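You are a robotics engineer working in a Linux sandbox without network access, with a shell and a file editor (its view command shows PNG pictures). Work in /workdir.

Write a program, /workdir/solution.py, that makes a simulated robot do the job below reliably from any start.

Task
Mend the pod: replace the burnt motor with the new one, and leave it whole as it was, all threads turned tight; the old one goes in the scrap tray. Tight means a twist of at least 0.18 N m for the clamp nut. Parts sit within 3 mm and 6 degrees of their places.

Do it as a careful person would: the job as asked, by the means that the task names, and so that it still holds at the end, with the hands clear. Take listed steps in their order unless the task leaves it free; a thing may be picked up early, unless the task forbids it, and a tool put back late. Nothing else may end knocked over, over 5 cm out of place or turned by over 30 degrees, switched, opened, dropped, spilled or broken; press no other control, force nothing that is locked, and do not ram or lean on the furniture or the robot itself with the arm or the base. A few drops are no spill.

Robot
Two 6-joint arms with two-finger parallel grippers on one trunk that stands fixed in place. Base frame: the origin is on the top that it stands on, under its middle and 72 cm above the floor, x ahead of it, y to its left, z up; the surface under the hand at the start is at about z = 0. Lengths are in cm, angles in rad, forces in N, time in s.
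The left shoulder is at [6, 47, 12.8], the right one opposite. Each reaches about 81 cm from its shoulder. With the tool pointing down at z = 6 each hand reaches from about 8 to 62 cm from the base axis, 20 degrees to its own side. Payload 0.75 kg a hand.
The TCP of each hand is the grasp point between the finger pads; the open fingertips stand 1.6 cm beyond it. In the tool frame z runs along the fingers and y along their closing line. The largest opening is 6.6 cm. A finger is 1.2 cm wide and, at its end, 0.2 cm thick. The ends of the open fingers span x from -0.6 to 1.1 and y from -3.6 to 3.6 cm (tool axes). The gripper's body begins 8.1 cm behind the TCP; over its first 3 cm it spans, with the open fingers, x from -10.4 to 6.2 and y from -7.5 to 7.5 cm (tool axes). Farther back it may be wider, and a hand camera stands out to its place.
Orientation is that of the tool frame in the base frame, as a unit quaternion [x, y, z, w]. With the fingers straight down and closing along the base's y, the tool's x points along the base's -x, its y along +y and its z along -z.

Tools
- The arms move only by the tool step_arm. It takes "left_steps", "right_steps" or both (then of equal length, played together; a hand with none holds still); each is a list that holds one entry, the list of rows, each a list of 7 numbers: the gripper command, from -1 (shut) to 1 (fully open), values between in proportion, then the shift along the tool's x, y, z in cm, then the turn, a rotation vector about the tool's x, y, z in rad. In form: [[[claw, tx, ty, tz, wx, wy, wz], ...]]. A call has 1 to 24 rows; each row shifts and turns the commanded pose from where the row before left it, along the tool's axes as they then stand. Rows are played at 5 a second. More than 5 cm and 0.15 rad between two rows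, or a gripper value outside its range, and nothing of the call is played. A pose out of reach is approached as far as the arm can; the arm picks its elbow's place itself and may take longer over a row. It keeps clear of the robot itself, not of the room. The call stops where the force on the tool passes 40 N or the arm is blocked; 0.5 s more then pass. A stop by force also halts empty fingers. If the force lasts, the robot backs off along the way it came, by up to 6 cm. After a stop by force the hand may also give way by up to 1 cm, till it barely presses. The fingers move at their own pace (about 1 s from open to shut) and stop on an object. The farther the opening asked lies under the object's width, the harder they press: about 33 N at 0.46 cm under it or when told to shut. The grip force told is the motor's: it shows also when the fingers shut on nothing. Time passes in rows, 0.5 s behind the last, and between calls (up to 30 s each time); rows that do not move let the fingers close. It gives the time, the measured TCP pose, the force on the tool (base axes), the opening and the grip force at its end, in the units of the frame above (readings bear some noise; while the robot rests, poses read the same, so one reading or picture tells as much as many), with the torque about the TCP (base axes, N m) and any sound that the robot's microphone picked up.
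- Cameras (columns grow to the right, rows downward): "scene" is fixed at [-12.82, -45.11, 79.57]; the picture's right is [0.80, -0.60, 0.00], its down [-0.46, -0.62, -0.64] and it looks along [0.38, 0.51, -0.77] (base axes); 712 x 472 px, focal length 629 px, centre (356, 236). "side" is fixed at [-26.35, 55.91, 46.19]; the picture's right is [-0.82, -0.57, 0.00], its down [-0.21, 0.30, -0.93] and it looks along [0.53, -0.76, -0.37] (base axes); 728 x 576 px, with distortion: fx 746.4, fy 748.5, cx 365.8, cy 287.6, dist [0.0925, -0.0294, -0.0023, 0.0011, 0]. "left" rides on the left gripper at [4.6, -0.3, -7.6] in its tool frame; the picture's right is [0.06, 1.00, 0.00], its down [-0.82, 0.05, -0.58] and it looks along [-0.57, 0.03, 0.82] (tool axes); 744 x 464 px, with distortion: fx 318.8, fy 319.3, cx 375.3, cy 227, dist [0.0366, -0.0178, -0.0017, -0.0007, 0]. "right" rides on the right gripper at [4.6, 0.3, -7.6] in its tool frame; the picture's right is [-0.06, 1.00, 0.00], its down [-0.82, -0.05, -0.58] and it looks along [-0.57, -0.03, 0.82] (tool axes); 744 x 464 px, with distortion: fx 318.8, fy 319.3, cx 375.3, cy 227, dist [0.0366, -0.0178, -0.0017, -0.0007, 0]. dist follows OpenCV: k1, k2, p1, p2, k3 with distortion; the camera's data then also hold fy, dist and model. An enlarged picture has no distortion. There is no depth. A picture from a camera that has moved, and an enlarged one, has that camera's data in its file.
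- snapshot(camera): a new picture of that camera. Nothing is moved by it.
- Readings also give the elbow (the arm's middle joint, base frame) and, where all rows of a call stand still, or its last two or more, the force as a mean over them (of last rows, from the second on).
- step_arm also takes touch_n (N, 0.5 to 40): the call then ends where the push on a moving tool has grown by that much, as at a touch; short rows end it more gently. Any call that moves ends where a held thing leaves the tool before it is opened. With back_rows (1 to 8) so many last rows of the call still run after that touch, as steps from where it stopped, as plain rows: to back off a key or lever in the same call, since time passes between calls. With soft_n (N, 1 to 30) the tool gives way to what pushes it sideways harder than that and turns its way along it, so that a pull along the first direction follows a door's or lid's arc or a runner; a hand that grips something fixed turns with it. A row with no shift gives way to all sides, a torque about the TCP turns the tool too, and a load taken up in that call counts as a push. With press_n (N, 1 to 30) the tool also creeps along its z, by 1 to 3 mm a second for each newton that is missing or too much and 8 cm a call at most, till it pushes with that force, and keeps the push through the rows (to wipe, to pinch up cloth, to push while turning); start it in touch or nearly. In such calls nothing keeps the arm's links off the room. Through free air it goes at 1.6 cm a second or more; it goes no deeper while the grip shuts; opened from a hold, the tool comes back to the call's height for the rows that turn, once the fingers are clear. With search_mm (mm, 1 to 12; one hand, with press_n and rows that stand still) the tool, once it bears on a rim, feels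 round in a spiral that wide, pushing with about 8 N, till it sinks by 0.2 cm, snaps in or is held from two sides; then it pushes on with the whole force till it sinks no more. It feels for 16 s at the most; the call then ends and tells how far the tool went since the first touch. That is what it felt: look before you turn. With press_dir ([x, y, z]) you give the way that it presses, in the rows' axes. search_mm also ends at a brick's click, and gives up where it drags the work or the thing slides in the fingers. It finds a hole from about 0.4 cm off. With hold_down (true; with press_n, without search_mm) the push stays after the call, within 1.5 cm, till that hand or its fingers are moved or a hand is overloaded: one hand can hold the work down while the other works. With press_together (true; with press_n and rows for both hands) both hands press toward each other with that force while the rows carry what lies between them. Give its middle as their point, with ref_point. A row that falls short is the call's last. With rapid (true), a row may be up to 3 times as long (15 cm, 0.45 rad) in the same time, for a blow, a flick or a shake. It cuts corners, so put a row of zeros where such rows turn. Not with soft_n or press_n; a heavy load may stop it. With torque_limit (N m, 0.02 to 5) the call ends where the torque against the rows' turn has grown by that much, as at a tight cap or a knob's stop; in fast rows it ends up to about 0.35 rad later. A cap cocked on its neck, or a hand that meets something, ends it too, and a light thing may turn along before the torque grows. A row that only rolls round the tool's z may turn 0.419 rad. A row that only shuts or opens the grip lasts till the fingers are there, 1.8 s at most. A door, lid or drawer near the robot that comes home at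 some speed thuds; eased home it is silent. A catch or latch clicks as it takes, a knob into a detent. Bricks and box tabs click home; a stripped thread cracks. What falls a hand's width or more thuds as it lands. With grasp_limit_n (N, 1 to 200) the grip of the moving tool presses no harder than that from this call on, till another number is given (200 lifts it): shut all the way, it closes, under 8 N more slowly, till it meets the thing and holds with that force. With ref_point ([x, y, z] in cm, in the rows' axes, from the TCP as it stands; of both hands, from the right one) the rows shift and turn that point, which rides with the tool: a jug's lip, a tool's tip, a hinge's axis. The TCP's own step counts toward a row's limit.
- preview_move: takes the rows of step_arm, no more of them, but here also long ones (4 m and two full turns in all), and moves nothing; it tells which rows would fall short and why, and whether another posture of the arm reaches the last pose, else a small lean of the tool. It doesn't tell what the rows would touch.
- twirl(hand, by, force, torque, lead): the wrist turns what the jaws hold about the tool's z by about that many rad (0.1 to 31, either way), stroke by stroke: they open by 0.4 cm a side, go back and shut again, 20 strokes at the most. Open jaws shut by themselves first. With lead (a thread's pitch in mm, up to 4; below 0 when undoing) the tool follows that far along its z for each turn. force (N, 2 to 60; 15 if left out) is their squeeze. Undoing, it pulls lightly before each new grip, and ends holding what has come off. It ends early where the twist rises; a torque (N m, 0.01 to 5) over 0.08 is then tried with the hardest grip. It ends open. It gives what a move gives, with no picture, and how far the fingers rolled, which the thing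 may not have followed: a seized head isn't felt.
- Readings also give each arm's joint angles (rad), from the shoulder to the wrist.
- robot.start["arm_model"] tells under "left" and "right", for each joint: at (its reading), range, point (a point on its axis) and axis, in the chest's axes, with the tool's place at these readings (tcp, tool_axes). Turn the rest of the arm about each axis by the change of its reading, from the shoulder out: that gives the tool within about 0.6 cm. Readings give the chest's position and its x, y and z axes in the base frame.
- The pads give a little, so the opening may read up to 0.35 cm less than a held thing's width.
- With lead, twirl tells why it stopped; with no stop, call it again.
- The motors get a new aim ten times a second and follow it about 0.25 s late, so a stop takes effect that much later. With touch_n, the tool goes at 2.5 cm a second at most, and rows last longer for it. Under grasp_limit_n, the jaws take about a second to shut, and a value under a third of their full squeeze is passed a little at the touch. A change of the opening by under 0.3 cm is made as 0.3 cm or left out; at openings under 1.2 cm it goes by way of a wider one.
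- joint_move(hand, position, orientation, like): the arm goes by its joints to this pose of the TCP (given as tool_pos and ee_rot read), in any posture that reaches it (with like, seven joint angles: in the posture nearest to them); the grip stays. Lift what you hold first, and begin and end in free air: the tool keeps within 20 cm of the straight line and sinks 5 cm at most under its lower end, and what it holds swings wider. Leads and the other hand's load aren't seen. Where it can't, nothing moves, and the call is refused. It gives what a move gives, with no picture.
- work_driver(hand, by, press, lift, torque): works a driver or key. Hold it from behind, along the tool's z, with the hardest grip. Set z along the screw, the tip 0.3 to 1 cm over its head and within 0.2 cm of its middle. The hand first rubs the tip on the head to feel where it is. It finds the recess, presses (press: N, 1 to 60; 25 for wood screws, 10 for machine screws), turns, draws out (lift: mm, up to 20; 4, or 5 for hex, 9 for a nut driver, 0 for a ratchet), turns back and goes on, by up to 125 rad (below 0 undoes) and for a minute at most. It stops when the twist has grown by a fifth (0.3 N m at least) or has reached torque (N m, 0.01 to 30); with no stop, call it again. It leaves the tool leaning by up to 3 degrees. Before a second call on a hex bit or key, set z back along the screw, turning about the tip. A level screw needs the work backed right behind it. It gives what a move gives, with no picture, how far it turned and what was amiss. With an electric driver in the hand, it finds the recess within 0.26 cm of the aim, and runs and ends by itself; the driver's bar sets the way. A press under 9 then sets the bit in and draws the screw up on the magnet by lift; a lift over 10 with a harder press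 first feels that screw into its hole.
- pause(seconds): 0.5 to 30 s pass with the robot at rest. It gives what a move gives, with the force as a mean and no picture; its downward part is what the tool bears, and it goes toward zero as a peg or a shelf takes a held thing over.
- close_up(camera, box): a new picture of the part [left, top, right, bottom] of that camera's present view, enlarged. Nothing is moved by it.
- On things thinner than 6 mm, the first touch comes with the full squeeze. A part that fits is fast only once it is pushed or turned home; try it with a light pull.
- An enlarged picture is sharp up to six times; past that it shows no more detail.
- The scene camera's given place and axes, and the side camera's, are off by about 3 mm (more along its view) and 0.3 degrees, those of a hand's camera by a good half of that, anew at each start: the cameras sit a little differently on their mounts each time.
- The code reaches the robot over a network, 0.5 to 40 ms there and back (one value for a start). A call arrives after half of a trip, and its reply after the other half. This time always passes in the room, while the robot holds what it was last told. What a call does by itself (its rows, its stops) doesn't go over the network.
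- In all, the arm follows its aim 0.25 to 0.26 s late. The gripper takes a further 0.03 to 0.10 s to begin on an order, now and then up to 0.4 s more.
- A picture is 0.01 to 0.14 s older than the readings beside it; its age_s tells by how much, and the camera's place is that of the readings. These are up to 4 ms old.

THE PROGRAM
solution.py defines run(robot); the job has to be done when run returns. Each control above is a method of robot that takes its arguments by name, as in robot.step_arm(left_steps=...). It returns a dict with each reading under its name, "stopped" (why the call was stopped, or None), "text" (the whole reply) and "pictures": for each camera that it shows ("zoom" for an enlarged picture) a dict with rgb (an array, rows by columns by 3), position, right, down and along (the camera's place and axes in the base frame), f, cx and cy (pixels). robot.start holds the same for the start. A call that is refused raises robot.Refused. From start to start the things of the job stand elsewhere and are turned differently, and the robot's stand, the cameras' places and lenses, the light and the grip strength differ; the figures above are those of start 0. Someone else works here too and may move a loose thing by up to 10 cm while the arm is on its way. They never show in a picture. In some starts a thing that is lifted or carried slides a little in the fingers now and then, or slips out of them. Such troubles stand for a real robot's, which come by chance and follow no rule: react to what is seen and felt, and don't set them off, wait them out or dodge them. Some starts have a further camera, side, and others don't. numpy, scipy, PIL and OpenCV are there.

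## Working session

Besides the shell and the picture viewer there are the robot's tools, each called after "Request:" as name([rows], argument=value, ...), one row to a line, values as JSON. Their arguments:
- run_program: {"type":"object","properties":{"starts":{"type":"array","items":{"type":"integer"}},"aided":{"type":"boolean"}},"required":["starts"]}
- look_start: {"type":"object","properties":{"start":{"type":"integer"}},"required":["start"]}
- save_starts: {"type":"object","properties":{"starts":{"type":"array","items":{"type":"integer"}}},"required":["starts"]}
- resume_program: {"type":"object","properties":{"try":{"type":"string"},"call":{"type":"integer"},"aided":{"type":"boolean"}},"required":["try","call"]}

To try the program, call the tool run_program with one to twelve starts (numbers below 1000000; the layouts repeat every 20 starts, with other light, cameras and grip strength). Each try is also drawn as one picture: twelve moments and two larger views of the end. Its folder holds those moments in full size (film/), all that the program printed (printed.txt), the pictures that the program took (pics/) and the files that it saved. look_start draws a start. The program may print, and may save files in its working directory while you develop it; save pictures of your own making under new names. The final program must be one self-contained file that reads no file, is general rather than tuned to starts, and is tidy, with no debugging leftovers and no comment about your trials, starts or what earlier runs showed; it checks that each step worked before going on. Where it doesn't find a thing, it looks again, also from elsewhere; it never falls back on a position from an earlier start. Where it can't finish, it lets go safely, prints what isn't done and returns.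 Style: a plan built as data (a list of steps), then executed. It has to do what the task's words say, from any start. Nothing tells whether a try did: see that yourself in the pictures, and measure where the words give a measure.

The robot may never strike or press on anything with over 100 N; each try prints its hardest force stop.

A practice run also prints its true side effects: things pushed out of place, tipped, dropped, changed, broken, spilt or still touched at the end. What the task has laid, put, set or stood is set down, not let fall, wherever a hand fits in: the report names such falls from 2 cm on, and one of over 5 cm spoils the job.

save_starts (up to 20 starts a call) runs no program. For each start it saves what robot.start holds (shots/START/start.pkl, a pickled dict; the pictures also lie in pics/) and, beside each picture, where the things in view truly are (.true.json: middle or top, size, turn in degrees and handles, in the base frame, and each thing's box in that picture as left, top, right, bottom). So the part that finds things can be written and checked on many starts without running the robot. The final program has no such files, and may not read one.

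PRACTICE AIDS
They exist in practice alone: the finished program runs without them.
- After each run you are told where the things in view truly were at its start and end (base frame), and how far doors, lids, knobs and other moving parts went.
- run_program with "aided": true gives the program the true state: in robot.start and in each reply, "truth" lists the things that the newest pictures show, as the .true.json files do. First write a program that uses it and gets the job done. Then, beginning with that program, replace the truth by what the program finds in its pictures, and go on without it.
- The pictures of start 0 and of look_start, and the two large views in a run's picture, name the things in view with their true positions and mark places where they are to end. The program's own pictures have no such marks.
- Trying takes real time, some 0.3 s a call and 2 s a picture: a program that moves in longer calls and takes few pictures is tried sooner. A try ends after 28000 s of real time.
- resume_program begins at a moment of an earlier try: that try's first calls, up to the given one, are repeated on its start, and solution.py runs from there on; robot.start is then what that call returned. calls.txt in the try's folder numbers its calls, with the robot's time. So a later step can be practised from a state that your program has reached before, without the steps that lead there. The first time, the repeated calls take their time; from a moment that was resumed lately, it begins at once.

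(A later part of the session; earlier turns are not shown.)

```bash
cd /workdir && cat src/a_geom.py src/b_shapes.py && sed -n 228,246p src/f_job.py
```

```text
from collections import namedtuple
from copy import copy
from itertools import chain, cycle, islice, product

import cv2
import numpy as np
from scipy.spatial import ConvexHull
from scipy.spatial.transform import Rotation

# ---------------------------------------------------------------- geometry

UP = np.array([0.0, 0.0, 1.0])
DOWN = np.diag([-1.0, 1.0, -1.0, 1.0])


def pose(at=(0, 0, 0), turn=(0, 0, 0)):
    """A 4 x 4 pose from a position and a rotation vector."""
    matrix = np.eye(4)
    matrix[:3, :3] = Rotation.from_rotvec(turn).as_matrix()
    matrix[:3, 3] = at
    return matrix


def flat(x, y, z, yaw=0.0):
    return pose((x, y, z), (0, 0, yaw))


def raised(matrix, height, way=UP):
    return pose(way * height) @ matrix


def inv(matrix):
    return np.linalg.inv(matrix)


def place(matrix, points):
    return np.asarray(points, float) @ matrix[:3, :3].T + matrix[:3, 3]


def turn_of(matrix):
    return Rotation.from_matrix(matrix[:3, :3]).as_rotvec()


def gap(a, b):
    """Shift and rotation vector from pose a to pose b, in a's axes."""
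    step = inv(a) @ b
    return np.r_[step[:3, 3], turn_of(step)]


def yaw_of(matrix):
    return np.arctan2(matrix[1, 0] - matrix[0, 1], matrix[0, 0] + matrix[1, 1])


def tilt_of(matrix):
    return np.arccos(np.clip(matrix[2, 2], -1, 1))


def levelled(matrix):
    """The nearest pose whose z points straight up."""
    return flat(*matrix[:3, 3], yaw_of(matrix))


def lean_of(tool):
    return tilt_of(tool @ DOWN)


def retreat(tool):
    """The fingers' way in and out: as straight up as their closing line allows."""
    closing = tool[:3, 1]
    way = UP - closing * closing[2] * (abs(closing[2]) > 0.15)
    return way / norm(way)


def wrap(angle):
    return (angle + np.pi) % (2 * np.pi) - np.pi


def norm(vector):
    return np.linalg.norm(vector, axis=-1)


# ---------------------------------------------------------------- shapes of the things

COLOURS = {
    "mat": (75, 160, 155), "wood": (205, 165, 115), "plate": (170, 165, 165), "dark": (55, 52, 52),
    "paper": (215, 205, 200), "red": (190, 42, 32), "brass": (150, 108, 35), "yellow": (190, 160, 35),
    "green": (40, 140, 70), "bore": (65, 45, 15), "burnt": (70, 52, 45), "scorch": (115, 72, 45), "steel": (100, 100, 98), "chrome": (155, 152, 150), "finger": (32, 30, 28),
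}


class Solid:
    """A convex piece of a thing. Only a traced piece's outline is looked for in pictures."""

    def __init__(self, colour, points, traced=True):
        hull = ConvexHull(points)
        self.colour, self.traced = colour, traced
        self.points = np.asarray(points, float)[hull.vertices]
        self.faces = np.unique(hull.equations.round(6), axis=0)


class Cluster:
    """Placed solids, gathered for quick tests of distance."""

    def __init__(self, bodies):
        pieces = [(place(where, solid.points), solid.faces @ inv(where)) for solids, where in bodies for solid in solids]
        self.points, self.faces = (np.concatenate(column) for column in zip(*pieces))
        self.first_points, self.first_faces = (np.cumsum([0, *map(len, column[:-1])]) for column in zip(*pieces))

    def outside(self, other, where):
        heights = place(where, other.points) @ self.faces[:, :3].T + self.faces[:, 3]
        return np.maximum.reduceat(np.minimum.reduceat(heights, other.first_points, 0), self.first_faces, 1)

    def room(self, points):
        """How far each point is from the nearest solid; it errs on the short side."""
        return np.maximum.reduceat(points @ self.faces[:, :3].T + self.faces[:, 3], self.first_faces, -1).min(-1)

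    def clearance(self, other, where):
        """The least room between this and another cluster at a pose; it errs on the short side."""
        return np.maximum(self.outside(other, where), other.outside(self, inv(where)).T).min()


def block(xs, ys, zs, corner=0.0, edge=0.0):
    """Corner points of a box with rounded upright corners and rounded level edges."""
    arc = np.linspace(0, np.pi / 2, 4 if corner else 1)
    points = []
    for lean in np.linspace(0, np.pi / 2, 3 if edge else 1):
        radius, drop = corner - edge * (1 - np.cos(lean)), edge * (1 - np.sin(lean))
        for x, to_x in zip(xs, (-1, 1)):
            for y, to_y in zip(ys, (-1, 1)):
                for z in (zs[0] + drop, zs[1] - drop):
                    points += [(x + to_x * (radius * np.cos(a) - corner), y + to_y * (radius * np.sin(a) - corner), z)
                               for a in arc]
    return np.array(points)


def turned(x, y, profile, sides=20):
    """Points of an upright round piece; profile lists (radius, height)."""
    around = np.linspace(0, 2 * np.pi, sides, endpoint=False)
    return np.array([(x + r * np.cos(a), y + r * np.sin(a), z) for r, z in profile for a in around])


def lying(points):
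    """Lays an upright piece down along y."""
    return points[:, [0, 2, 1]]


def can(profile):
    """Points of a motor's body along y: round, with a flat above and below; profile lists (y, inset)."""
    arc = np.linspace(-1, 1, 7) * np.arcsin(1.1 / 1.4)
    return np.array([(side * (1.4 - inset) * np.cos(a), y, 1.1 + (1.4 - inset) * np.sin(a))
                     for side in (-1, 1) for a in arc for y, inset in profile])


def mirrored(colour, points, traced=True, axis=0):
    return [Solid(colour, points * np.where(np.arange(3) == axis, side, 1), traced) for side in (-1, 1)]


def motor(cap, body):
    return [Solid(cap, can([(-2.8, 0.13), (-2.7, 0.02), (-2.25, 0.02)])),
            Solid(body, can([(-2.25, 0), (1.2, 0)]), body != "steel"),
            Solid(body, lying(turned(0, 1.1, [(0.45, 1.2), (0.45, 1.5)], 8)), False),
            Solid("brass", lying(turned(0, 1.1, [(0.39, 1.5), (0.39, 3.22)], 12))),
            *mirrored("brass", block((0.77, 0.83), (-3.3, -2.8), (0.9, 1.3)), False)]


def fingers(opening):
    """The two fingers in the tool's frame."""
    tip = np.array([(x, y, 1.57) for x in (-0.105, 0.89) for y in (-0.01, 0.16)]
                   + [(x, y, -2.0) for x in (-1.37, 1.55) for y in (0.33, 1.9)])
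    shank = np.array([(x, y, -1.7) for x in (-1.4, 1.7) for y in (0.25, 2.0)]
                     + [(x, y, -6.5) for x in (-3.2, 3.0) for y in (0.3, 3.0)])
    apart = (0, opening / 2, 0)
    return mirrored("finger", tip + apart, True, 1) + mirrored("finger", shank + apart, False, 1)


PALM = [Solid("finger", block((-11, 6.8), (-8.1, 8.1), (-14, -7.6))),
        Solid("finger", block((2.5, 7), (-2.3, 2.3), (-9, -6.5)))]
MAT = [Solid("mat", block((-100, 100), (-100, 100), (-5, 0)), False)]
MAT_HEIGHT = 2.0
# The leaflet leans back from the board's far edge.
LEAFLET = [Solid("paper", [(x, y, z) for x, z in ((0.5, 0), (14, 26.5), (20, 0)) for y in (-60, 60)], False)]

# The pod's frame stands on the mat under the middle of the clamp; y runs along the motor to the gearbox.
POD = [*mirrored("wood", block((3.84, 4.84), (-5.03, 5.03), (0, 1))),
       *mirrored("wood", block((-2.73, 2.73), (7.04, 8.04), (0, 1)), axis=1),
       Solid("plate", block((-3.79, 3.79), (-6.99, 6.99), (0, 1.2), 0.4, 0.1)),
       *mirrored("dark", block((0.746, 2.74), (1.03, 6.19), (1.1, 4.2), 0.1, 0.1)),
       Solid("dark", block((-0.746, 0.746), (3.1, 6.19), (1.1, 4.19)), False),
       Solid("paper", block((-2.0, 2.0), (3.3, 5.9), (4.2, 4.21))),
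       Solid("yellow", block((-0.8, 0.8), (-6.71, -5.81), (1.1, 2.1), 0.1, 0.1)),
       Solid("dark", block((-1.6, 1.6), (-3.655, 1.1), (1.1, 1.4))),
       Solid("dark", block((-1.45, 1.45), (-3.655, -3.45), (1.1, 2.05))),
       *mirrored("dark", block((1.45, 1.69), (-3.585, -2.8), (1.1, 2.16))),
       *mirrored("dark", block((1.45, 1.69), (-0.19, 0.92), (1.1, 2.16))),
       *mirrored("steel", turned(2.8, 0, [(0.65, 1.1), (0.65, 3.5)], 10), False),
       Solid("steel", turned(-2.8, 0, [(0.27, 3.5), (0.27, 4.5), (0.15, 4.75)], 8), False),
       Solid("steel", turned(2.8, 0, [(0.3, 3.5), (0.3, 4.85), (0.17, 5.0)], 8), False),
       Solid("dark", turned(3.45, 4.0, [(3.25, 5.4), (3.25, 7.8)], 12)[:, ::-1], False),
       Solid("steel", turned(3.45, 4.0, [(0.3, 2.7), (0.3, 5.4)], 6)[:, ::-1], False)]

# Each part's frame lies in the middle of its underside.
NUT = [Solid("brass", turned(0, 0, [(1.27, 0), (1.27, 1.5)], 32)),
       Solid("bore", turned(0, 0, [(0.303, 1.5), (0.303, 1.505)], 16)),
       Solid("bore", turned(0, 0, [(0.303, -0.005), (0.303, 0)], 16))]
CLAMP = [Solid("red", block((-3.7, 3.7), (-1, 1), (0, 0.6), 0.4, 0.08)),
         Solid("red", block((-1.29, 1.29), (-1, 1), (0.4, 1.4), 0.12, 0.12)),
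         *mirrored("dark", turned(2.8, 0, [(0.34, 0.6), (0.34, 0.61)], 12))]
TRAY = [Solid("yellow", block((-5.3, 5.3), (-6.3, 6.3), (0, 0.4)), False),
        *mirrored("yellow", block((4.9, 5.3), (-6.3, 6.3), (0, 2.4))),
        *mirrored("yellow", block((-5.3, 5.3), (5.9, 6.3), (0, 2.4)), axis=1)]
NEW_MOTOR = [*motor("green", "steel"), Solid("paper", block((-0.7, 0.7), (-1.91, 0.71), (2.2, 2.22))),
             *(Solid("chrome", block((-0.86, 0.86), (-2.15, 1.13), heights)) for heights in ((-0.01, 0), (2.2, 2.21)))]

SHAPES = {"pod": POD, "tray": TRAY, "nut": NUT, "clamp": CLAMP, "burnt motor": motor("dark", "burnt"), "new motor": NEW_MOTOR}
SEATS = {"nut": flat(2.8, 0, 4.2), "clamp": flat(0, 0, 3.6),
         "burnt motor": flat(0, -0.6, 1.4), "new motor": flat(0, -0.6, 1.4)}
# How high the nut stands over its seat where it leaves the thread.
THREAD = 0.6
# The turn that leaves a part looking the same.
TWINS = {"nut": pose((0, 0, 1.5), (np.pi, 0, 0)), "clamp": flat(0, 0, 0, np.pi),
         "burnt motor": pose((0, 0, 2.2), (0, np.pi, 0))}


def resting(name, turn):
    """A part that is turned so, with its lowest point on the mat at the base frame's origin."""
    return raised(turn, MAT_HEIGHT - min(place(turn, solid.points)[:, 2].min() for solid in SHAPES[name]))


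def usual(name, where, last):
    """Of the poses in which a part looks the same, the one nearest to upright and to its last pose."""
    where = max(where, where @ TWINS.get(name, np.eye(4)), key=lambda twin: 3 * twin[2, 2] + twin[:3, 0] @ last[:3, 0])
    if name == "nut":
        return flat(*where[:3, 3], np.arctan2(where[1, 2], where[0, 2])) @ pose(turn=(0, tilt_of(where), 0))
    return where
        self.travel(arm, tool)

    def park(self, arm):
        if arm.held:
            self.lay_aside(arm)
        self.cross(arm, flat(26, np.sign(arm.shoulder[1]) * 30, 24) @ DOWN, 2.0)
        self.busy.remove(arm)

    def meet_pod(self, arm):
        """An arm's first errand: it learns how its camera sits and how far off its readings are."""
        if not arm.calibrated:
            pod = self.places["pod"]
            outward = arm.outward(pod)[:2]
            point = arm.shoulder[:2] + outward * min(arm.distance(pod) - 3, 50)
            self.travel(arm, flat(*point, MAT_HEIGHT + 11, np.arctan2(*outward[::-1])) @ DOWN)
            self.look(arm)
            arm.calibrate()

    # ---- handling parts
```

```bash
cd /workdir && cat src/c_vision.py src/e_bench.py
```

```text
# ---------------------------------------------------------------- pictures and fitting


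def tones(rgb):
    """Brightness and two hues as logarithms, so that differences don't depend on the light."""
    logs = np.log(np.asarray(rgb, np.float32) + 12)
    red, green, blue = logs[..., 0], logs[..., 1], logs[..., 2]
    return np.stack([0.2 * (red + green + blue), red - green, blue - green], -1)


NAMES = list(COLOURS)
TONES = tones([COLOURS[name] for name in NAMES])
# A shadow gap or a reflection, not a clean edge, lies between these colours.
BLURRED = np.array([[{a, b} in ({"plate", "wood"}, {"brass", "red"}) for a in NAMES] for b in NAMES])
MIRROR = np.array([name in ("steel", "chrome") for name in NAMES])
NUDGE = 1e-4
NUDGES = [pose(step[:3], step[3:]) for step in np.eye(6) * NUDGE]


class View:
    """One picture, with its lens and the camera's pose as the robot tells it."""

    def __init__(self, picture, camera):
        self.camera = camera
        self.rgb = cv2.GaussianBlur(picture["rgb"].astype(np.float32), (0, 0), 0.7)
        self.tones = tones(self.rgb)
        self.size = np.array(self.rgb.shape[1::-1])
        self.focal = np.array([picture["f"], picture.get("fy", picture["f"])], float)
        self.centre = np.array([picture["cx"], picture["cy"]], float) - 0.5
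        self.dist = np.array(picture.get("dist", np.zeros(5)), float)
        axes = np.column_stack([picture[key] for key in ("right", "down", "along")])
        self.pose = pose(picture["position"], Rotation.from_matrix(axes).as_rotvec())
        self.foreground, self.anchored = [], False

    def reduced(self, factor):
        """The same view with fewer pixels, in which a rough guess is near enough."""
        view = copy(self)
        view.rgb = cv2.resize(self.rgb, None, fx=1 / factor, fy=1 / factor, interpolation=cv2.INTER_AREA)
        view.tones, view.size = tones(view.rgb), np.array(view.rgb.shape[1::-1])
        view.focal, view.centre = self.focal / factor, (self.centre + 0.5) / factor - 0.5
        return view

    def pixels(self, points):
        """Where points, given in the camera's frame, lie in the picture."""
        plane = points[..., :2] / np.maximum(points[..., 2:], 0.1)
        x, y = plane[..., 0], plane[..., 1]
        k1, k2, p1, p2, k3 = self.dist
        r2 = np.minimum(x * x + y * y, 2.5)
        skew = np.stack([2 * p1 * x * y + p2 * (r2 + 2 * x * x), p1 * (r2 + 2 * y * y) + 2 * p2 * x * y], -1)
        return (plane * (1 + r2 * (k1 + r2 * (k2 + r2 * k3)))[..., None] + skew) * self.focal + self.centre

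    def rays(self, pixels):
        """The lines of sight through pixels, in the camera's frame."""
        rays = np.concatenate([(pixels - self.centre) / self.focal, np.ones_like(pixels[..., :1])], -1)
        for _ in range(4):
            rays[..., :2] += (pixels - self.pixels(rays)) / self.focal
        return rays

    def holds(self, pixels, margin=2):
        return np.all((pixels >= margin) & (pixels < self.size - 1 - margin), -1)

    def on_level(self, pixels, height):
        """Where the lines of sight through pixels meet a level plane, in the base frame."""
        ways = self.rays(np.asarray(pixels, float)) @ self.pose[:3, :3].T
        return self.pose[:3, 3] + ways * (height - self.pose[2, 3]) / np.minimum(ways[..., 2:], -0.05)

    def mat(self):
        """Which pixels show the teal mat."""
        teal = (self.tones[..., 1] < -0.3) & (np.abs(self.tones[..., 2]) < 0.3)
        return cv2.morphologyEx(teal.astype(np.uint8), cv2.MORPH_OPEN, np.ones((5, 5), np.uint8)) > 0

    def scale(self, point):
        """Pixels to a centimetre at a point of the base frame."""
        return self.focal[0] / max(place(inv(self.pose), point)[2], 1.0)

    def likeness(self, colour, size):
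        """How much like a colour the picture is, in patches of this size. The mat shows the camera's cast."""
        mat = self.mat()
        cast = np.median(self.tones[mat], axis=0) - TONES[NAMES.index("mat")] if mat.sum() > 500 else np.zeros(3)
        off = (self.tones - cast * (1, 0.5, 1) - TONES[NAMES.index(colour)]) / (0.45, 0.3, 0.3)
        return cv2.GaussianBlur(np.exp(-0.5 * norm(off) ** 2), (0, 0), size / 2)

    def islands(self, size):
        """How much each pixel looks like the middle of a thing of this size that has the mat all round it."""
        mat = self.mat().astype(np.float32)
        return cv2.GaussianBlur(mat, (0, 0), 2.5 * size) - cv2.GaussianBlur(mat, (0, 0), 0.7 * size)


def peaks(image, size):
    """The pixels where an image is highest within this distance, the highest first."""
    rows, columns = np.nonzero((image >= cv2.dilate(image, np.ones((2 * size + 1,) * 2))) & (image > 0.03))
    return np.c_[columns, rows][np.argsort(-image[rows, columns])]


def sample(image, pixels):
    pixels = pixels.astype(np.float32)
    return cv2.remap(image, pixels[..., 0], pixels[..., 1], cv2.INTER_LINEAR, borderMode=cv2.BORDER_REPLICATE)


def first_hit(bodies, rays):
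    """For each ray, the number of the nearest solid that it meets (-1 for none) and how deep that lies."""
    depth, which, number = np.full(len(rays), 1e9), np.full(len(rays), -1), 0
    for solids, where in bodies:
        back = inv(where)
        ways = rays @ back[:3, :3].T
        for solid in solids:
            outside = solid.faces[:, :3] @ back[:3, 3] + solid.faces[:, 3]
            slope = ways @ solid.faces[:, :3].T
            reach = -outside / np.where(np.abs(slope) < 1e-9, 1e-9, slope)
            enter = np.where(slope < 0, reach, 0).max(1)
            leave = np.where(slope >= 0, reach, 1e9).min(1)
            nearer = (enter < leave) & (enter < depth)
            depth[nearer], which[nearer] = enter[nearer], number
            number += 1
    return which, depth


class Outline:
    """Points on the visible outline of a thing, each with the change of tone to be expected across it."""

    def __init__(self, view, solids, where, others, spacing=4.0):
        points, normals, owners = [np.zeros((0, 3))], [np.zeros((0, 2))], [np.zeros(0, int)]
        for number, solid in enumerate(solids):
            corners = place(where, solid.points)
            if not solid.traced or corners[:, 2].min() < 1.0:
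                continue
            plane = corners[:, :2] / corners[:, 2:] * view.focal
            ring = cv2.convexHull(plane.astype(np.float32), returnPoints=False)[:, 0]
            ring = np.r_[ring, ring[0]]
            sides = np.diff(plane[ring], axis=0)
            length = np.r_[0, np.cumsum(norm(sides))]
            along = np.arange(spacing / 2, length[-1], spacing)
            side = sides[np.searchsorted(length, along) - 1]
            points.append(np.column_stack([np.interp(along, length, axis) for axis in solid.points[ring].T]))
            normals.append(side[:, ::-1] * (1, -1) / norm(side)[:, None])
            owners.append(np.full(len(along), number))
        points, normals, owners = np.concatenate(points), np.concatenate(normals), np.concatenate(owners)
        keep = view.holds(view.pixels(place(where, points)), 5)
        points, normals, owners = points[keep], normals[keep], owners[keep]

        seen = place(where, points)
        across = np.c_[normals * 2.5 / view.focal, np.zeros(len(points))]
        bodies = [(solids, where)] + list(others)
        colours = np.array([NAMES.index(solid.colour) for group, _ in bodies for solid in group]
                           + [NAMES.index("steel")])
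        inner, _ = first_hit(bodies, seen / seen[:, 2:] - across)
        outer, depth = first_hit(bodies, seen / seen[:, 2:] + across)
        change = TONES[colours[inner]] - TONES[colours[outer]]
        keep = (inner == owners) & (depth > seen[:, 2] - 0.25) & (norm(change) > 0.25)
        keep &= ~BLURRED[colours[inner], colours[outer]]
        self.points, self.normals, self.owners = points[keep], normals[keep], owners[keep]
        inner, outer, change = colours[inner[keep]], colours[outer[keep]], change[keep]
        # Shadows and highlights upset the brightness, so it counts little where the hues differ.
        self.weights = np.ones_like(change)
        self.weights[:, 0] = np.clip(1.2 - norm(change[:, 1:]) / 0.6, 0.4, 1)
        # A mirror may be either the lighter or the darker side; a dark thing takes on any hue, but stays darker.
        self.shiny = (MIRROR[inner] | MIRROR[outer]) & (norm(change[:, 1:]) < 0.3)
        self.dark = (TONES[inner, 0] < 2.65) & (change[:, 0] < -0.35)
        change = change * self.weights
        self.change = change / (norm(change) * np.minimum(norm(change), 0.6))[:, None]

    def contrast(self, view, pixels, width):
        """How much of the expected change is found across each pixel (points by candidates)."""
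        across = self.normals[:, None] * width
        step = sample(view.tones, pixels - across) - sample(view.tones, pixels + across)
        found = step * self.weights[:, None]
        share = np.einsum("nkc,nc->nk", found, self.change)
        share[self.shiny] = np.abs(share[self.shiny])
        strange = (norm(found) * norm(self.change)[:, None]) ** 2 - share ** 2
        share -= 0.35 * np.sqrt(np.maximum(strange, 0))
        share[self.dark] = np.maximum(share[self.dark], -1.5 * step[self.dark, :, 0])
        return share

    def edges(self, view, pixels, reach):
        """How far outward of each pixel the matching edge lies, and its contrast."""
        steps = np.arange(-reach, reach + 0.1, 0.5)
        line = pixels[:, None] + self.normals[:, None] * steps[:, None]
        contrast = self.contrast(view, line, 2.0)
        across = self.normals[:, None] * 0.7
        slope = norm(sample(view.rgb, line - across) - sample(view.rgb, line + across))
        peak = np.zeros_like(slope, bool)
        peak[:, 1:-1] = (slope[:, 1:-1] >= slope[:, :-2]) & (slope[:, 1:-1] > slope[:, 2:])
        merit = np.minimum(contrast, 0.8) * np.exp(-0.5 * (steps / reach) ** 2) * peak
        rows, best = np.arange(len(pixels)), np.clip(merit.argmax(1), 1, len(steps) - 2)
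        before, at, after = (slope[rows, best + k] for k in (-1, 0, 1))
        fine = np.clip(0.25 * (after - before) / np.maximum(2 * at - before - after, 1e-6), -0.25, 0.25)
        return steps[best] + fine, contrast[rows, best] * peak[rows, best]


class Fit:
    """A thing's pose, with the share and the number of its outline's points that were found in the picture."""

    def __init__(self, where, share=0.0, count=0):
        self.where, self.share, self.count = where, share, count
        self.merit = count * share ** 2


def refine(view, solids, start, prior, slack, others):
    """Moves a thing's pose from start until its outline lies on the picture's edges.

    Poses are in the camera's frame. prior is the expected one, slack how far off it may be in the base's axes.
    """
    axes = np.kron(np.eye(2), (view.pose @ prior)[:3, :3])
    firmness = axes.T @ np.diag(1 / np.square(slack)) @ axes
    where, spacing = start, np.clip(view.focal[0] / start[2, 3] / 5, 2.0, 4.0)
    for reach in (9, 6, 4, 3, 3):
        outline = Outline(view, solids, where, others, spacing)
        if len(outline.points) < 12:
            return Fit(where)
        pixels = view.pixels(place(where, outline.points))
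        offset, contrast = outline.edges(view, pixels, reach)
        target = pixels + outline.normals * offset[:, None]

        def misses(trial):
            return np.sum((view.pixels(place(trial, outline.points)) - target) * outline.normals, 1)

        for scale in (reach / 2, reach / 3, reach / 4, reach / 5):
            miss = misses(where)
            slopes = np.column_stack([(misses(where @ nudge) - miss) / NUDGE for nudge in NUDGES])
            weight = 0.5 * np.clip(2 * contrast - 0.3, 0, 1) / (1 + (miss / scale) ** 2) ** 2
            step = np.linalg.solve(slopes.T @ (slopes * weight[:, None]) + firmness,
                                   firmness @ gap(where, prior) - slopes.T @ (weight * miss))
            where = where @ pose(step[:3], step[3:])
    found = (np.abs(misses(where)) < max(1.2, 0.05 * view.focal[0] / where[2, 3])) & (contrast > 0.2)
    return Fit(where, found.mean(), int(found.sum()))


def search(view, solids, guesses, others, reach):
    """Slides the outline of each guessed pose over the picture; gives (slid pose, guess), the best first."""
    steps = np.arange(-reach, reach + 0.1, 3.0)
    shifts = np.stack(np.meshgrid(steps, steps), -1).reshape(-1, 2)
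    found = []
    for guess in guesses:
        outline = Outline(view, solids, guess, others, np.clip(view.focal[0] / guess[2, 3] / 3, 3.0, 7.0))
        if len(outline.points) < 8:
            continue
        points = place(guess, outline.points)
        pixels = view.pixels(points)[:, None] + shifts
        score = (np.clip(outline.contrast(view, pixels, 3.0), -0.3, 0.8) * view.holds(pixels)).sum(0) / (len(points) + 15)
        middle = np.median(points, axis=0)
        for _ in range(2):
            best = shifts[score.argmax()]
            seen = view.rays(view.pixels(middle) + best)
            found.append((score.max(), pose(seen * middle[2] - middle) @ guess, guess))
            score = np.where(norm(shifts - best) < 10, -1, score)
    return [entry[1:] for entry in sorted(found, key=lambda entry: -entry[0])]


def matches(view, solids, guesses, slack, others, reach, tried):
    """Fits of a thing near the most likely of the guessed poses, the best first; all poses are in the base frame."""
    back = inv(view.pose)
    others = [(group, back @ where) for group, where in others] + view.foreground
    starts = search(view, solids, [back @ guess for guess in guesses], others, reach)[:tried]
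    fits = sorted((refine(view, solids, start, guess, slack, others) for start, guess in starts), key=lambda fit: -fit.merit)
    return [Fit(view.pose @ fit.where, fit.share, fit.count) for fit in fits]


def match(view, solids, guesses, slack, others, reach=15, tried=2):
    return next(iter(matches(view, solids, guesses, slack, others, reach, tried)), Fit(np.eye(4)))

# ---------------------------------------------------------------- what is known of the bench

# The colours by which a thing is spotted, and about where on the thing they lie.
CUES = {"pod": (["red"], (0, 0, 4.4)), "tray": (["yellow"], (0, 0, 1.2)),
        "nut": (["brass"], (0, 0, 0.75)), "clamp": (["red"], (0, 0, 0.5)),
        "burnt motor": (["scorch", "brass"], (0, -0.3, 1.1)), "new motor": (["paper", "green"], (0, -0.6, 1.1))}
# How far a thing may be off its expected pose: along and about the base's axes.
SEATED = (0.1, 0.1, 0.3, 0.02, 0.02, 0.03)
HELD = (0.25, 0.25, 0.25, 0.1, 0.1, 0.1)
LYING = (2, 2, 0.3, 0.03, 0.03, 0.3)
FALLEN = (2, 2, 0.7, 0.3, 0.3, 0.3)


def tumbles(name):
    """The ways that a fallen part may be turned."""
    if name == "nut":
        angles = [(yaw, tilt, 0) for tilt in (20, 45, 70, 90) for yaw in range(0, 360, 60 if tilt < 30 else 24)]
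    elif name == "clamp":
        angles = product(range(0, 180, 15), range(-44, 45, 22), (0, 35, -35, 90, -90, 145, -145, 180))
    else:
        rolls = (0, 60, -60) if name == "burnt motor" else (0, 45, -45, 90, -90, 180)
        angles = product(range(0, 360, 15), range(-44, 45, 22), rolls)
    return [pose(turn=turn) for turn in Rotation.from_euler("ZXY" if "motor" in name else "ZYX", list(angles), True).as_rotvec()]


class Bench:
    """Where the things stand or were last known to be, in the base frame."""

    def __init__(self):
        self.places = {}
        self.board = np.zeros((0, 2), np.float32)

    def bodies(self, *without):
        return [(MAT, flat(0, 0, MAT_HEIGHT))] + [(SHAPES[name], where) for name, where in self.places.items() if name not in without]

    def obstacles(self, *without):
        leaflet = [(LEAFLET, flat(self.board[:, 0].max(), 0, 0))] if "pod" in self.places else []
        return Cluster(self.bodies(*without) + leaflet)

    def seat(self, name):
        return self.places["pod"] @ SEATS[name]

    def is_seated(self, name):
        off = gap(self.seat(name), self.places[name])
        return norm(off[:3]) < 0.2 and (tilt_of(self.places[name]) if name == "nut" else norm(off[3:])) < 0.08

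    def destination(self, name, where):
        """The pose that a part has to be brought to from the given one."""
        if name == "burnt motor":
            return flat(*self.places["tray"][:2, 3], MAT_HEIGHT + 0.4, yaw_of(where))
        if name == "nut":
            return raised(flat(*self.seat(name)[:3, 3], yaw_of(where)), THREAD - 0.05)
        return self.seat(name) @ pose((0, -0.03 * (name == "clamp"), 0))

    def note_board(self, view):
        rows, columns = np.nonzero(view.mat()[::3, ::3])
        if len(rows) > 100:
            points = view.on_level(np.c_[columns, rows] * 3, MAT_HEIGHT)[:, :2]
            self.board = cv2.convexHull(np.r_[self.board, points].astype(np.float32))[:, 0]

    def inset(self, point):
        """How far a point lies inside the board's edge."""
        return cv2.pointPolygonTest(self.board, (float(point[0]), float(point[1])), True) if len(self.board) else 0.0

    def candidates(self, view, name):
        """Points where a thing may lie: patches of its colours and islands on the mat, mainly those clear of known things."""
        colours, point = CUES[name]
        size = max(3, int(view.scale(view.on_level(view.size / 2, MAT_HEIGHT)) * (6 if name == "tray" else 1.2)))
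        back, found = inv(view.pose), []
        known = [(solids, back @ where) for solids, where in self.bodies(name)]
        for image in [view.likeness(colour, size) for colour in colours] + [view.islands(size)] * (name in SEATS):
            middles = view.on_level(peaks(image, size), MAT_HEIGHT + point[2])
            middles = middles[[self.inset(middle) > -1 for middle in middles]]
            middles = middles[first_hit(view.foreground, place(back, middles))[0] < 0]
            behind, _ = first_hit(known, place(back, middles))
            for middle in (*middles[behind <= 0][:2], *middles[behind > 0][:1]):
                if all(norm(middle - other) > 1.5 for other in found):
                    found.append(middle)
        return found

    def spot(self, view, name, middle):
        """Looks for a thing that lies upright on the mat about a point, turned any way."""
        yaws = np.radians(np.arange(0, {"nut": 1, "clamp": 180, "tray": 180}.get(name, 360), 10))
        guesses = [flat(*middle, yaw) @ pose(np.negative(CUES[name][1])) for yaw in yaws]
        reach = 3 * int((1.7 if name == "tray" else 0.7) * view.scale(middle) + 1)
        mounted = [Solid(solid.colour, place(SEATS[part], solid.points), solid.traced)
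                   for part in ("clamp", "nut", "burnt motor") for solid in SHAPES[part]] if name == "pod" else []
        fit = match(view, SHAPES[name] + mounted, guesses, LYING, self.bodies(name), reach, 3)
        return Fit(flat(*fit.where[:2, 3], MAT_HEIGHT, yaw_of(fit.where)), fit.share, fit.count)

    def spot_seated(self, view, name):
        heights = (0, THREAD / 2, THREAD) if name == "nut" else (0,)
        return match(view, SHAPES[name], [raised(self.seat(name), height) for height in heights], SEATED, self.bodies(name), 6)

    def spot_fallen(self, view, name, middle):
        """Looks for a part that has come to rest in any pose, on whatever lies in the line of sight to a point."""
        others, solids = self.bodies(name), SHAPES[name]
        things, shape = Cluster(others), Cluster([(solids, np.eye(4))])
        line = np.linspace(view.pose[:3, 3], middle, 100)
        middle = line[np.argmax(np.r_[things.room(line[:-1]) < 0.9, True])]
        guesses = [pose(middle) @ turn @ pose(np.negative(CUES[name][1])) for turn in tumbles(name)]
        rough = view.reduced(max(1.0, view.scale(middle) / (14 if name == "nut" else 9)))
        fits = [match(view, solids, [fit.where], FALLEN, others, 3, 1)
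                for fit in matches(rough, solids, guesses, FALLEN, others, 21, 24)[:6]]
        print('     fallen', ['%.2f/%d room %.1f tilt %.0f' % (fit.share, fit.count, things.clearance(shape, fit.where), np.degrees(tilt_of(fit.where))) for fit in fits])  #dbg
        return [fit for fit in fits if -0.9 < things.clearance(shape, fit.where) < 0.7]

    def spots(self):
        """Points all over the mat."""
        low, high = self.board.min(0), self.board.max(0)
        points = product(np.arange(low[0], high[0], 1.0), np.arange(low[1], high[1], 1.5))
        return np.array([point for point in points if self.inset(point) > 2.5])

    def free(self, name, spots, room):
        """Those poses in which a part has this much room all round."""
        things, shape = Cluster(self.bodies(name)[1:]), Cluster([(SHAPES[name], np.eye(4))])
        return (spot for spot in spots
                if things.room(spot[:3, 3]) > room and min(map(self.inset, place(spot, shape.points[::4]))) > room
                and things.clearance(shape, spot) > room)

    def detours(self, name, start, end):
        """Points to pass so that a carried part is more over the open mat than on the straight way, the best first."""
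        things, around = Cluster(self.bodies(name)[1:]), np.radians(np.arange(0, 360, 15))
        ring = place(self.places["pod"], np.c_[1.5 + 11 * np.cos(around), 12 * np.sin(around), 0 * around])[:, :2]

        def risk(*corners):
            total = 0
            for a, b in zip(corners, corners[1:]):
                points = np.array([(*point, MAT_HEIGHT + z) for point in np.linspace(a, b, 20) for z in (1, 3, 5, 7)])
                total += norm(b - a) * (1 + 12 * np.mean(things.room(points) < 1.5))
            return total

        risks = np.array([risk(start, point, end) for point in ring])
        return [ring[k] for k in np.argsort(risks) if risks[k] < 0.8 * risk(start, end) and self.inset(ring[k]) > 2]


def clear_height(things, outfit, where, room, way=UP):
    """How far the hand has to be lifted from a pose to have this much room."""
    height = 0.0
    while height < 15 and (lack := room - things.clearance(outfit, raised(where, height, way))) > 0:
        height += max(lack, 0.1)
    return height
```

```bash
cd /workdir && cat src/d_arm.py && cat w/dbg.py w/drop.py w/show.py w/crop.py
```

```text
# ---------------------------------------------------------------- the arms

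JOINTS = [0, 1, 3, 4, 5, 6]
FULL_OPENING = 6.6
FINGERTIPS = np.array([0.39, 0, 1.57])
WRIST = pose((0, 0, -20))
TRUNK = 19.5
SPARE = np.array([0.1, 0.1, 0.1, 0.1, 0.1, 0.3])
MOUNTS = {"left": pose((4.655, -0.285, -7.605), (-0.4900, -0.4614, 1.4595)),
          "right": pose((4.655, 0.285, -7.605), (-0.4688, -0.4978, 1.5744))}


class Trouble(Exception):
    """A step didn't work as it should."""


def hand(opening, *load):
    return Cluster([(fingers(opening) + PALM, np.eye(4)), *load])


class Arm:
    """One arm. Its poses are true ones: the readings, corrected by what its camera has seen."""

    def __init__(self, robot, side):
        self.robot, self.side = robot, side
        model = robot.start["arm_model"][side]
        self.home, self.limits, self.pivots, self.axes = (
            np.array(model[key], float)[JOINTS] for key in ("at", "range", "point", "axis"))
        # The last joint is counted about the tool's z on either arm.
        self.senses = np.r_[np.ones(5), np.sign(self.axes[5] @ model["tool_axes"][2])]
        self.axes *= (self.senses / norm(self.axes))[:, None]
        self.home, self.limits = self.home * self.senses, np.sort(self.limits * self.senses[:, None])
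        self.tool = pose(model["tcp"], Rotation.from_matrix(np.transpose(model["tool_axes"])).as_rotvec())
        self.chest = pose(robot.start["chest position"],
                          Rotation.from_matrix(np.transpose(robot.start["chest axes"])).as_rotvec())
        self.shoulder = place(self.chest, self.pivots[1])
        self.mount, self.calibrated = MOUNTS[side], False
        self.error = np.zeros(6)
        self.claw = 1.0
        self.held, self.load = None, None
        self.note(robot.start)
        self.aim = self.joints

    def note(self, reply):
        self.reply = reply
        self.read = pose(self.reading("tool_pos"), Rotation.from_quat(self.reading("ee_rot")).as_rotvec())
        self.joints = self.reading("joint angles")[JOINTS] * self.senses
        self.opening = float(self.reading("grip_width"))

    def reading(self, name):
        return np.array(self.reply[f"{self.side}_{name}"], float)

    @property
    def pose(self):
        return self.shifted(self.read, self.error)

    @property
    def band(self):
        """How far each joint's aim has to lead before its friction lets it move."""
        return np.array([0.002, 0.0004 * self.distance(self.read), 0.006, 0.003, 0.003, 0.003])

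    def distance(self, where):
        return norm(where[:2, 3] - self.shoulder[:2])

    def outward(self, where):
        return np.r_[where[:2, 3] - self.shoulder[:2], 0] / self.distance(where)

    @staticmethod
    def shifted(where, error):
        result = pose(turn=error[3:]) @ where
        result[:3, 3] = where[:3, 3] + error[:3]
        return result

    def correct(self, true_pose):
        self.error = np.r_[true_pose[:3, 3] - self.read[:3, 3], turn_of(true_pose @ inv(self.read))]

    def forward(self, joints):
        """The tool's pose at these joint angles, and how it changes with each."""
        link, pivots, axes = self.chest, [], []
        for pivot, axis, angle in zip(self.pivots, self.axes, joints - self.home):
            pivots.append(place(link, pivot))
            axes.append(link[:3, :3] @ axis)
            hinge = pose(turn=axis * angle)
            hinge[:3, 3] = pivot - hinge[:3, :3] @ pivot
            link = link @ hinge
        tool = link @ self.tool
        return tool, np.vstack([np.cross(axes, tool[:3, 3] - pivots).T, np.transpose(axes)])

    def posture(self, goal, near=None, margin=0.0):
        """The joint angles for a true pose, or None where it is out of reach."""
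        aim = self.forward(self.joints)[0] @ inv(self.read) @ self.shifted(goal, -self.error)
        joints, weights = self.joints if near is None else near, np.array([1, 1, 1, 20, 20, 20])
        for _ in range(40):
            tool, slopes = self.forward(joints)
            miss = np.r_[aim[:3, 3] - tool[:3, 3], turn_of(aim @ inv(tool))] * weights
            if norm(miss) < 2e-3:
                joints = np.r_[joints[:5], wrap(joints[5])]
                room = np.minimum(joints - self.limits[:, 0], self.limits[:, 1] - joints)
                return joints if np.all(room > margin) else None
            slopes = slopes * weights[:, None]
            step = np.linalg.solve(slopes.T @ slopes + 0.3 * np.eye(6), slopes.T @ miss)
            joints = joints + step * min(1.0, 0.4 / np.abs(step[:5]).max())
        return None

    def reaches(self, goal):
        """Whether there is reach to spare at a pose and above it, with the wrist well bent and clear of the trunk."""
        wrist = goal @ WRIST
        postures = (self.posture(pose(self.outward(goal) + UP * height) @ goal, margin=SPARE) for height in (4, 0))
        return (norm(wrist[:2, 3]) > TRUNK and norm(goal[:2, 3]) > TRUNK - 5 and self.distance(wrist) < 60
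                and all(joints is not None and abs(joints[3]) < 1.3 and joints[4] > 0.5 for joints in postures))

    def leaned(self, where):
        """The pose, with the tool leaning outward as far as it takes to get there."""
        for angle in np.arange(0, 0.5, 0.05):
            trial = self.shifted(where, np.r_[0, 0, 0, angle * np.cross(self.outward(where), (0, 0, 1))])
            if self.posture(trial, margin=0.03) is not None:
                return trial
        return where

    def postures(self, poses):
        path = []
        for where in poses:
            path.append(self.posture(where, path[-1] if path else None))
            if path[-1] is None:
                raise Trouble(f"the {self.side} hand can't reach {np.round(where[:3, 3], 1)}")
        return path

    def way(self, goal, pace):
        """True poses along the straight way to a goal, the turn shared out among the joints."""
        start, end = self.joints, self.postures([goal])[0]
        count = int(max(norm(goal[:3, 3] - self.pose[:3, 3]) / pace, abs(end[5] - start[5]) / 0.12)) + 1
        fix, poses = self.read @ inv(self.forward(start)[0]), []
        for share in np.arange(1, count + 1) / count:
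            poses.append(self.shifted(fix @ self.forward(start + share * (end - start))[0], self.error))
            poses[-1][:3, 3] = self.pose[:3, 3] + share * (goal[:3, 3] - self.pose[:3, 3])
        return poses

    def play(self, rows, **options):
        """Plays rows; tells whether they were stopped."""
        for first in range(0, len(rows), 24):
            steps = [[self.claw, *map(float, row)] for row in rows[first:first + 24]]
            try:
                self.note(self.robot.step_arm(**{f"{self.side}_steps": [steps]}, **options))
            except self.robot.Refused as refusal:
                raise Trouble(f"a move was refused: {refusal}") from None
            if self.reply["stopped"]:
                self.aim = self.joints
            if self.held and self.opening < 1.0:
                raise Trouble(f"the {self.held} left the fingers")
            if self.reply["stopped"]:
                return True
        return False

    def steer(self, aims):
        """Takes the joints' aims through these values. Rows count to 0.01 cm, so what is rounded off is carried on."""
        command, rows = self.forward(self.aim)[0], []
        for aim in aims:
            goal = self.forward(aim)[0]
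            step = gap(command, goal)
            for left in range(int(max(norm(step[:3]) / 4.8, norm(step[3:]) / 0.145)) + 1, 0, -1):
                step = gap(command, goal) / left
                rows.append(np.r_[step[:3].round(2), step[3:].round(4)])
                command = command @ pose(rows[-1][:3], rows[-1][3:])
        if self.play(rows):
            raise Trouble(f"the {self.side} hand met something")
        self.aim = aims[-1]

    def follow(self, poses):
        """Goes through true poses in free air, leading each joint by what its friction holds back."""
        start, path, lead, aims = self.joints, self.postures(poses), self.aim - self.joints, []
        for before, joints in zip([start] + path, path):
            lead = np.where(np.abs(joints - before) > 0.2 * self.band / len(path), np.sign(joints - before) * self.band, lead)
            aims += [joints + lead] if aims else [(self.aim + start + lead) / 2, start + lead, joints + lead]
        self.steer(aims)
        moved, lag = self.joints - start, np.clip(self.aim - self.joints, -self.band, self.band)
        self.aim = self.joints + np.where((np.abs(moved) > 0.004) & (moved * lead > 0), lead, lag)

    def move(self, goal, pace=0.2):
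        self.follow(self.way(goal, pace))

    def off(self, goal, point=FINGERTIPS):
        """How far a point of the tool is from where the goal puts it."""
        return place(self.pose, point) - place(goal, point)

    def slopes(self, point):
        """How a point of the tool moves with each joint."""
        tool, slopes = self.forward(self.joints)
        return slopes[:3] + np.cross(slopes[3:].T, tool[:3, :3] @ point).T

    def nudge(self, step):
        """Changes the joints' aims a little, and slowly, since quick rows shake the arm; tells how far they moved."""
        start, count = self.joints, int(np.abs(step).max() / 0.004) + 1
        self.steer([self.aim + step * (number + 1) / count for number in range(count)])
        return self.joints - start

    def settle(self, goal, level=0.05, height=0.15, point=FINGERTIPS):
        """Brings a point of the tool to within level sideways and height upright of where the goal puts it.

        The last millimetres are left to elbow and wrist, which stick least.
        """
        for _ in range(3):
            shift = self.off(goal, point)
            if norm(shift[:2]) < 0.3 and abs(shift[2]) < max(0.3, height) and norm(gap(self.pose, goal)[3:]) < 0.025:
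                break
            self.move(goal)
        moved = np.zeros(6)
        for _ in range(10):
            shift, roll = self.off(goal, point), gap(self.pose, goal)[5]
            if norm(shift[:2]) < level and abs(shift[2]) < height and abs(roll) < 0.012:
                break
            slopes, step = self.slopes(point), np.zeros(6)
            if abs(shift[2]) > 0.7 * height:
                step[2] = np.clip(-shift[2] / slopes[2, 2], -0.02, 0.02)
            step[3:5] = np.linalg.solve(slopes[:2, 3:5], -shift[:2] - slopes[:2, 2] * step[2])
            step[5] = roll * (abs(roll) > 0.006)
            moved = self.nudge(0.8 * step + 0.0015 * np.sign(step) * ((np.abs(step) > 0.0012) & (moved * step <= 0)))

    def glide(self, goal, point=FINGERTIPS, push=8, way=UP):
        """Goes straight along a way, or against it, to a goal in short steps; tells whether it got there.

        It gives up where it is held back with a force of push, and then takes that push back.
        """
        height = self.off(goal, point) @ way
        sense, count = -np.sign(height), int(abs(height) / 0.25) + 1
        first, last = self.postures([raised(goal, height + sense * 0.25 * steps, way) for steps in (0, count)])
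        step, forces = (last - first) / count, []
        lead = np.where(np.abs(step) > 0.04 * self.band, np.sign(step) * self.band, self.aim - self.joints)
        self.steer([self.aim + (self.joints + lead - self.aim) * share for share in (0.33, 0.67)] + [self.joints + lead])
        for _ in range(count + 7):
            shift = self.off(goal, point)
            aside, left = shift - way * (shift @ way), -sense * shift @ way
            behind = sense * height + left
            forces.append(-sense * self.reading("contact_force") @ way)
            print('      glide off', shift, 'behind %.2f' % behind, 'lag', (self.aim - self.joints) * 1000, self.reading('contact_force'))  #dbg
            if behind > push / 10 or (behind > 0 and forces[-1] > max(push, np.median(forces[:2]) + push - 4)):
                self.nudge(-step * behind / 0.25)
                return False
            if left < 0.08:
                return True
            planned, fix = np.clip(left, 0.12, 0.25), np.zeros(6)
            if norm(aside) > 0.06 and forces[-1] < 6:
                fix[3:5] = -0.5 * np.linalg.solve(self.slopes(point)[:2, 3:5], np.clip(aside[:2], -0.2, 0.2))
            self.nudge(step * planned / 0.25 + fix)
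            height += sense * planned
        return False

    def roll(self, to, pace=0.3, **options):
        """Turns the last joint to an angle; tells whether it was stopped."""
        angle = np.clip(to, *self.limits[5] + (0.1, -0.1)) - self.aim[5]
        count, aim = int(abs(angle) / pace) + 1, self.aim
        stopped = self.play([[0, 0, 0, 0, 0, round(angle / count, 4)]] * count, **options)
        self.aim = np.r_[aim[:5], self.joints[5] if stopped else aim[5] + angle]
        return stopped

    def grip(self, opening, force=200):
        self.claw = float(np.clip(2 * opening / FULL_OPENING - 1, -1, 1))
        self.play([np.zeros(6)] * 2, grasp_limit_n=force)

    def picture(self):
        view = View(self.robot.snapshot(camera=self.side)["pictures"][self.side], self.side)
        view.pose = self.pose @ self.mount
        view.foreground = [(fingers(self.opening), inv(self.mount))]
        return view

    def calibrate(self):
        """Finds how the camera sits on the hand, from where it sees the empty fingers."""
        view = self.picture()
        view.foreground = []
        fit = match(view, fingers(self.opening), [self.pose], (0.2, 0.2, 0.2, 0.002, 0.002, 0.002), [], 21)
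        print('   mount', self.side, gap(self.pose, fit.where), round(fit.share, 2), fit.count)  #dbg
        if fit.share > 0.6:
            self.mount, self.calibrated = inv(fit.where) @ view.pose, True

    def outfit(self):
        """The hand, with what it holds, as a cluster in the tool's frame."""
        return hand(self.opening, *[(SHAPES[self.held], self.load)] if self.held else [])

# ---- development logging
import pickle as _pickle, time as _time, os as _os
np.set_printoptions(precision=2, suppress=True, linewidth=250)
import builtins as _b
_out = open('log.txt', 'w')
def print(*a):
    _b.print(*a, file=_out, flush=True)
    if not str(a[0]).startswith((' ', '==')): _b.print(*a)
class Spy:
    def __init__(self, robot):
        self._r = robot; self.Refused = robot.Refused; self.n = 0; self.pic = None; self.start = robot.start; self.state = None
        self.truth = {}; self.note(robot.start); self.last = robot.start
        self.log = open('calls.log', 'w'); self.t0 = _time.time()
    def note(self, r):
        for t in r.get('truth') or []:
            if 'centre' in t: self.truth[t['name']] = t
    def true(self, name):
        key = {'nut': 'clamp nut', 'clamp': 'motor clamp', 'tray': 'scrap tray'}.get(name, name)
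        t, p = self.truth.get(key), self.truth.get('teal work board')
        if not t or not p: return ''
        return 'true %s yaw %s tilt %s' % (np.round(np.array(t['centre']) - p['centre'] + (4, 0, -0.5), 1), t['yaw'] + 90, t['tilt'])
    def __getattr__(self, name):
        f = getattr(self._r, name)
        def call(**kw):
            r = f(**kw); self.n += 1
            short = {k: (v if not k.endswith('_steps') else '%d rows g%.2f sum %s' % (len(v[0]), v[0][-1][0], np.round(np.sum(v[0], 0)[1:], 3))) for k, v in kw.items()}
            side = kw.get('hand') or ('left' if 'left_steps' in kw else 'right')
            line = '%d %s %s' % (self.n, name, short)
            if 'time_s' in r:
                self.last = r
                extra = [l for l in r['text'].split('\n') if not l.startswith(('left_', 'right_', 'chest', 'time_s', 'left joints', 'right joints'))]
                line += '\n      t%.1f p%s F%s T%s w%s g%s q%s stop=%s %s' % (r['time_s'], r[side + '_tool_pos'], r[side + '_contact_force'], r[side + '_wrist_torque'], r[side + '_grip_width'], r[side + '_grip_force'], r[side + '_joint angles'], r['stopped'], extra)
                extra = [l for l in extra if 'changed by as much' not in l and 'stops so far' not in l and 'head pan' not in l]
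                if extra: print('  [%d %s] %s' % (self.n, name, extra))
            if r.get('pictures'):
                self.pic = self.n
                for c, p in r['pictures'].items():
                    cv2.imwrite('p%04d.png' % self.n, p['rgb'][:, :, ::-1])
                    _pickle.dump(dict(pic={k: v for k, v in p.items() if k != 'rgb'}, cam=kw.get('camera'), truth=r.get('truth')), open('p%04d.pkl' % self.n, 'wb'))
            self.note(r)
            self.log.write(line + '\n'); self.log.flush()
            return r
        return call
    def keep(self, **data):
        name = 'p%04d.pkl' % self.pic
        d = _pickle.load(open(name, 'rb')); d.update(data); _pickle.dump(d, open(name, 'wb'))
    def checkpoint(self, job, number, title):
        print('== step %d %s (call %d, %.0f s, real %.0f s)' % (number, title, self.n, self.last.get('time_s', 0), _time.time() - self.t0))

# ---- test harness: the fingers open at random while a part is carried
_play = Arm.play
_drop = dict(rng=None, left=4, due=None, last=None)
def _dropping_play(self, rows, **options):
    d = _drop
    if d['rng'] is None: d['rng'] = np.random.default_rng(int(abs(self.robot.start['pictures']['scene']['position'][0]) * 1e4) + SEED)
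    if not self.held or not d['left']:
        d['last'] = None
        return _play(self, rows, **options)
    if d['last'] != self.held:
        d['last'] = self.held
        d['due'] = int(d['rng'].uniform(6, 62)) if d['rng'].random() < CHANCE.get(self.held, 0) else 10 ** 6
    if d['due'] >= len(rows):
        d['due'] -= len(rows)
        return _play(self, rows, **options)
    k, d['left'] = d['due'], d['left'] - 1
    if k and _play(self, rows[:k], **options): return True
    name, claw, self.held = self.held, self.claw, None
    print('DROP %s at %s' % (name, (inv(JOB.places['pod']) @ self.pose @ self.load)[:3, 3].round(1)))
    self.claw = float(2 * (self.opening + 1.0) / FULL_OPENING - 1)
    _play(self, (list(rows[k:k + 2]) + [np.zeros(6)] * 3)[:4])
    self.claw = claw
    _play(self, [np.zeros(6)] * 6)
    self.aim, self.held, d['last'] = self.joints, name, None
    if self.opening < 1.0: raise Trouble(f"the {name} left the fingers")
    raise Trouble('regripped')
Arm.play = _dropping_play
_init = Job.__init__
def _keep(self, robot):
    global JOB
    JOB = self; _init(self, robot)
Job.__init__ = _keep
SEED = 0
CHANCE = {'nut': 0.4, 'clamp': 0.5, 'burnt motor': 0.6, 'new motor': 0.6}
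exec(open('/workdir/dev.py').read())
import sys
run=sys.argv[1]; ims=[]
for n in sys.argv[2:]:
    v,d=load('runs/%s/p%04d'%(run,int(n))); b=Bench()
    if 'pose' not in d: ims.append(v.raw[:,:,::-1].copy()); continue
    b.places=dict(d['places'])
    if 'part' in d: b.places[d['part'][0]]=d['part'][1]
    bodies=[(g,inv(d['pose'])@w) for g,w in b.bodies()]+[(fingers(d['opening']),inv(d['mount']))]
    im=draw(v,bodies,1.25); cv2.putText(im,n,(10,30),0,1,(0,255,255),2); ims.append(im)
tile(ims,2 if len(ims)>1 else 1)
exec(open('/workdir/dev.py').read())
import sys
ims=[]
for a in sys.argv[1:]:
    run,n=a.split(':'); run=glob.glob('runs/%s*'%run)[0]
    v,d=load('%s/p%04d'%(run,int(n))); b=Bench(); b.places=dict(d['places']); name,w=d['part']; b.places[name]=w
    bodies=[(g,inv(d['pose'])@w) for g,w in b.bodies()]+[(fingers(d['opening']),inv(d['mount']))]
    S=2.5; k=1+list(b.places).index(name)
    im=draw(v,bodies,S,only=[k]); c=v.pixels(place(inv(d['pose'])@w,[0,0,1]))*S
    im=cv2.getRectSubPix(im,(620,560),(float(c[0]),float(c[1]))); cv2.putText(im,a,(10,30),0,1,(0,255,255),2); ims.append(im)
tile(ims,3)
```

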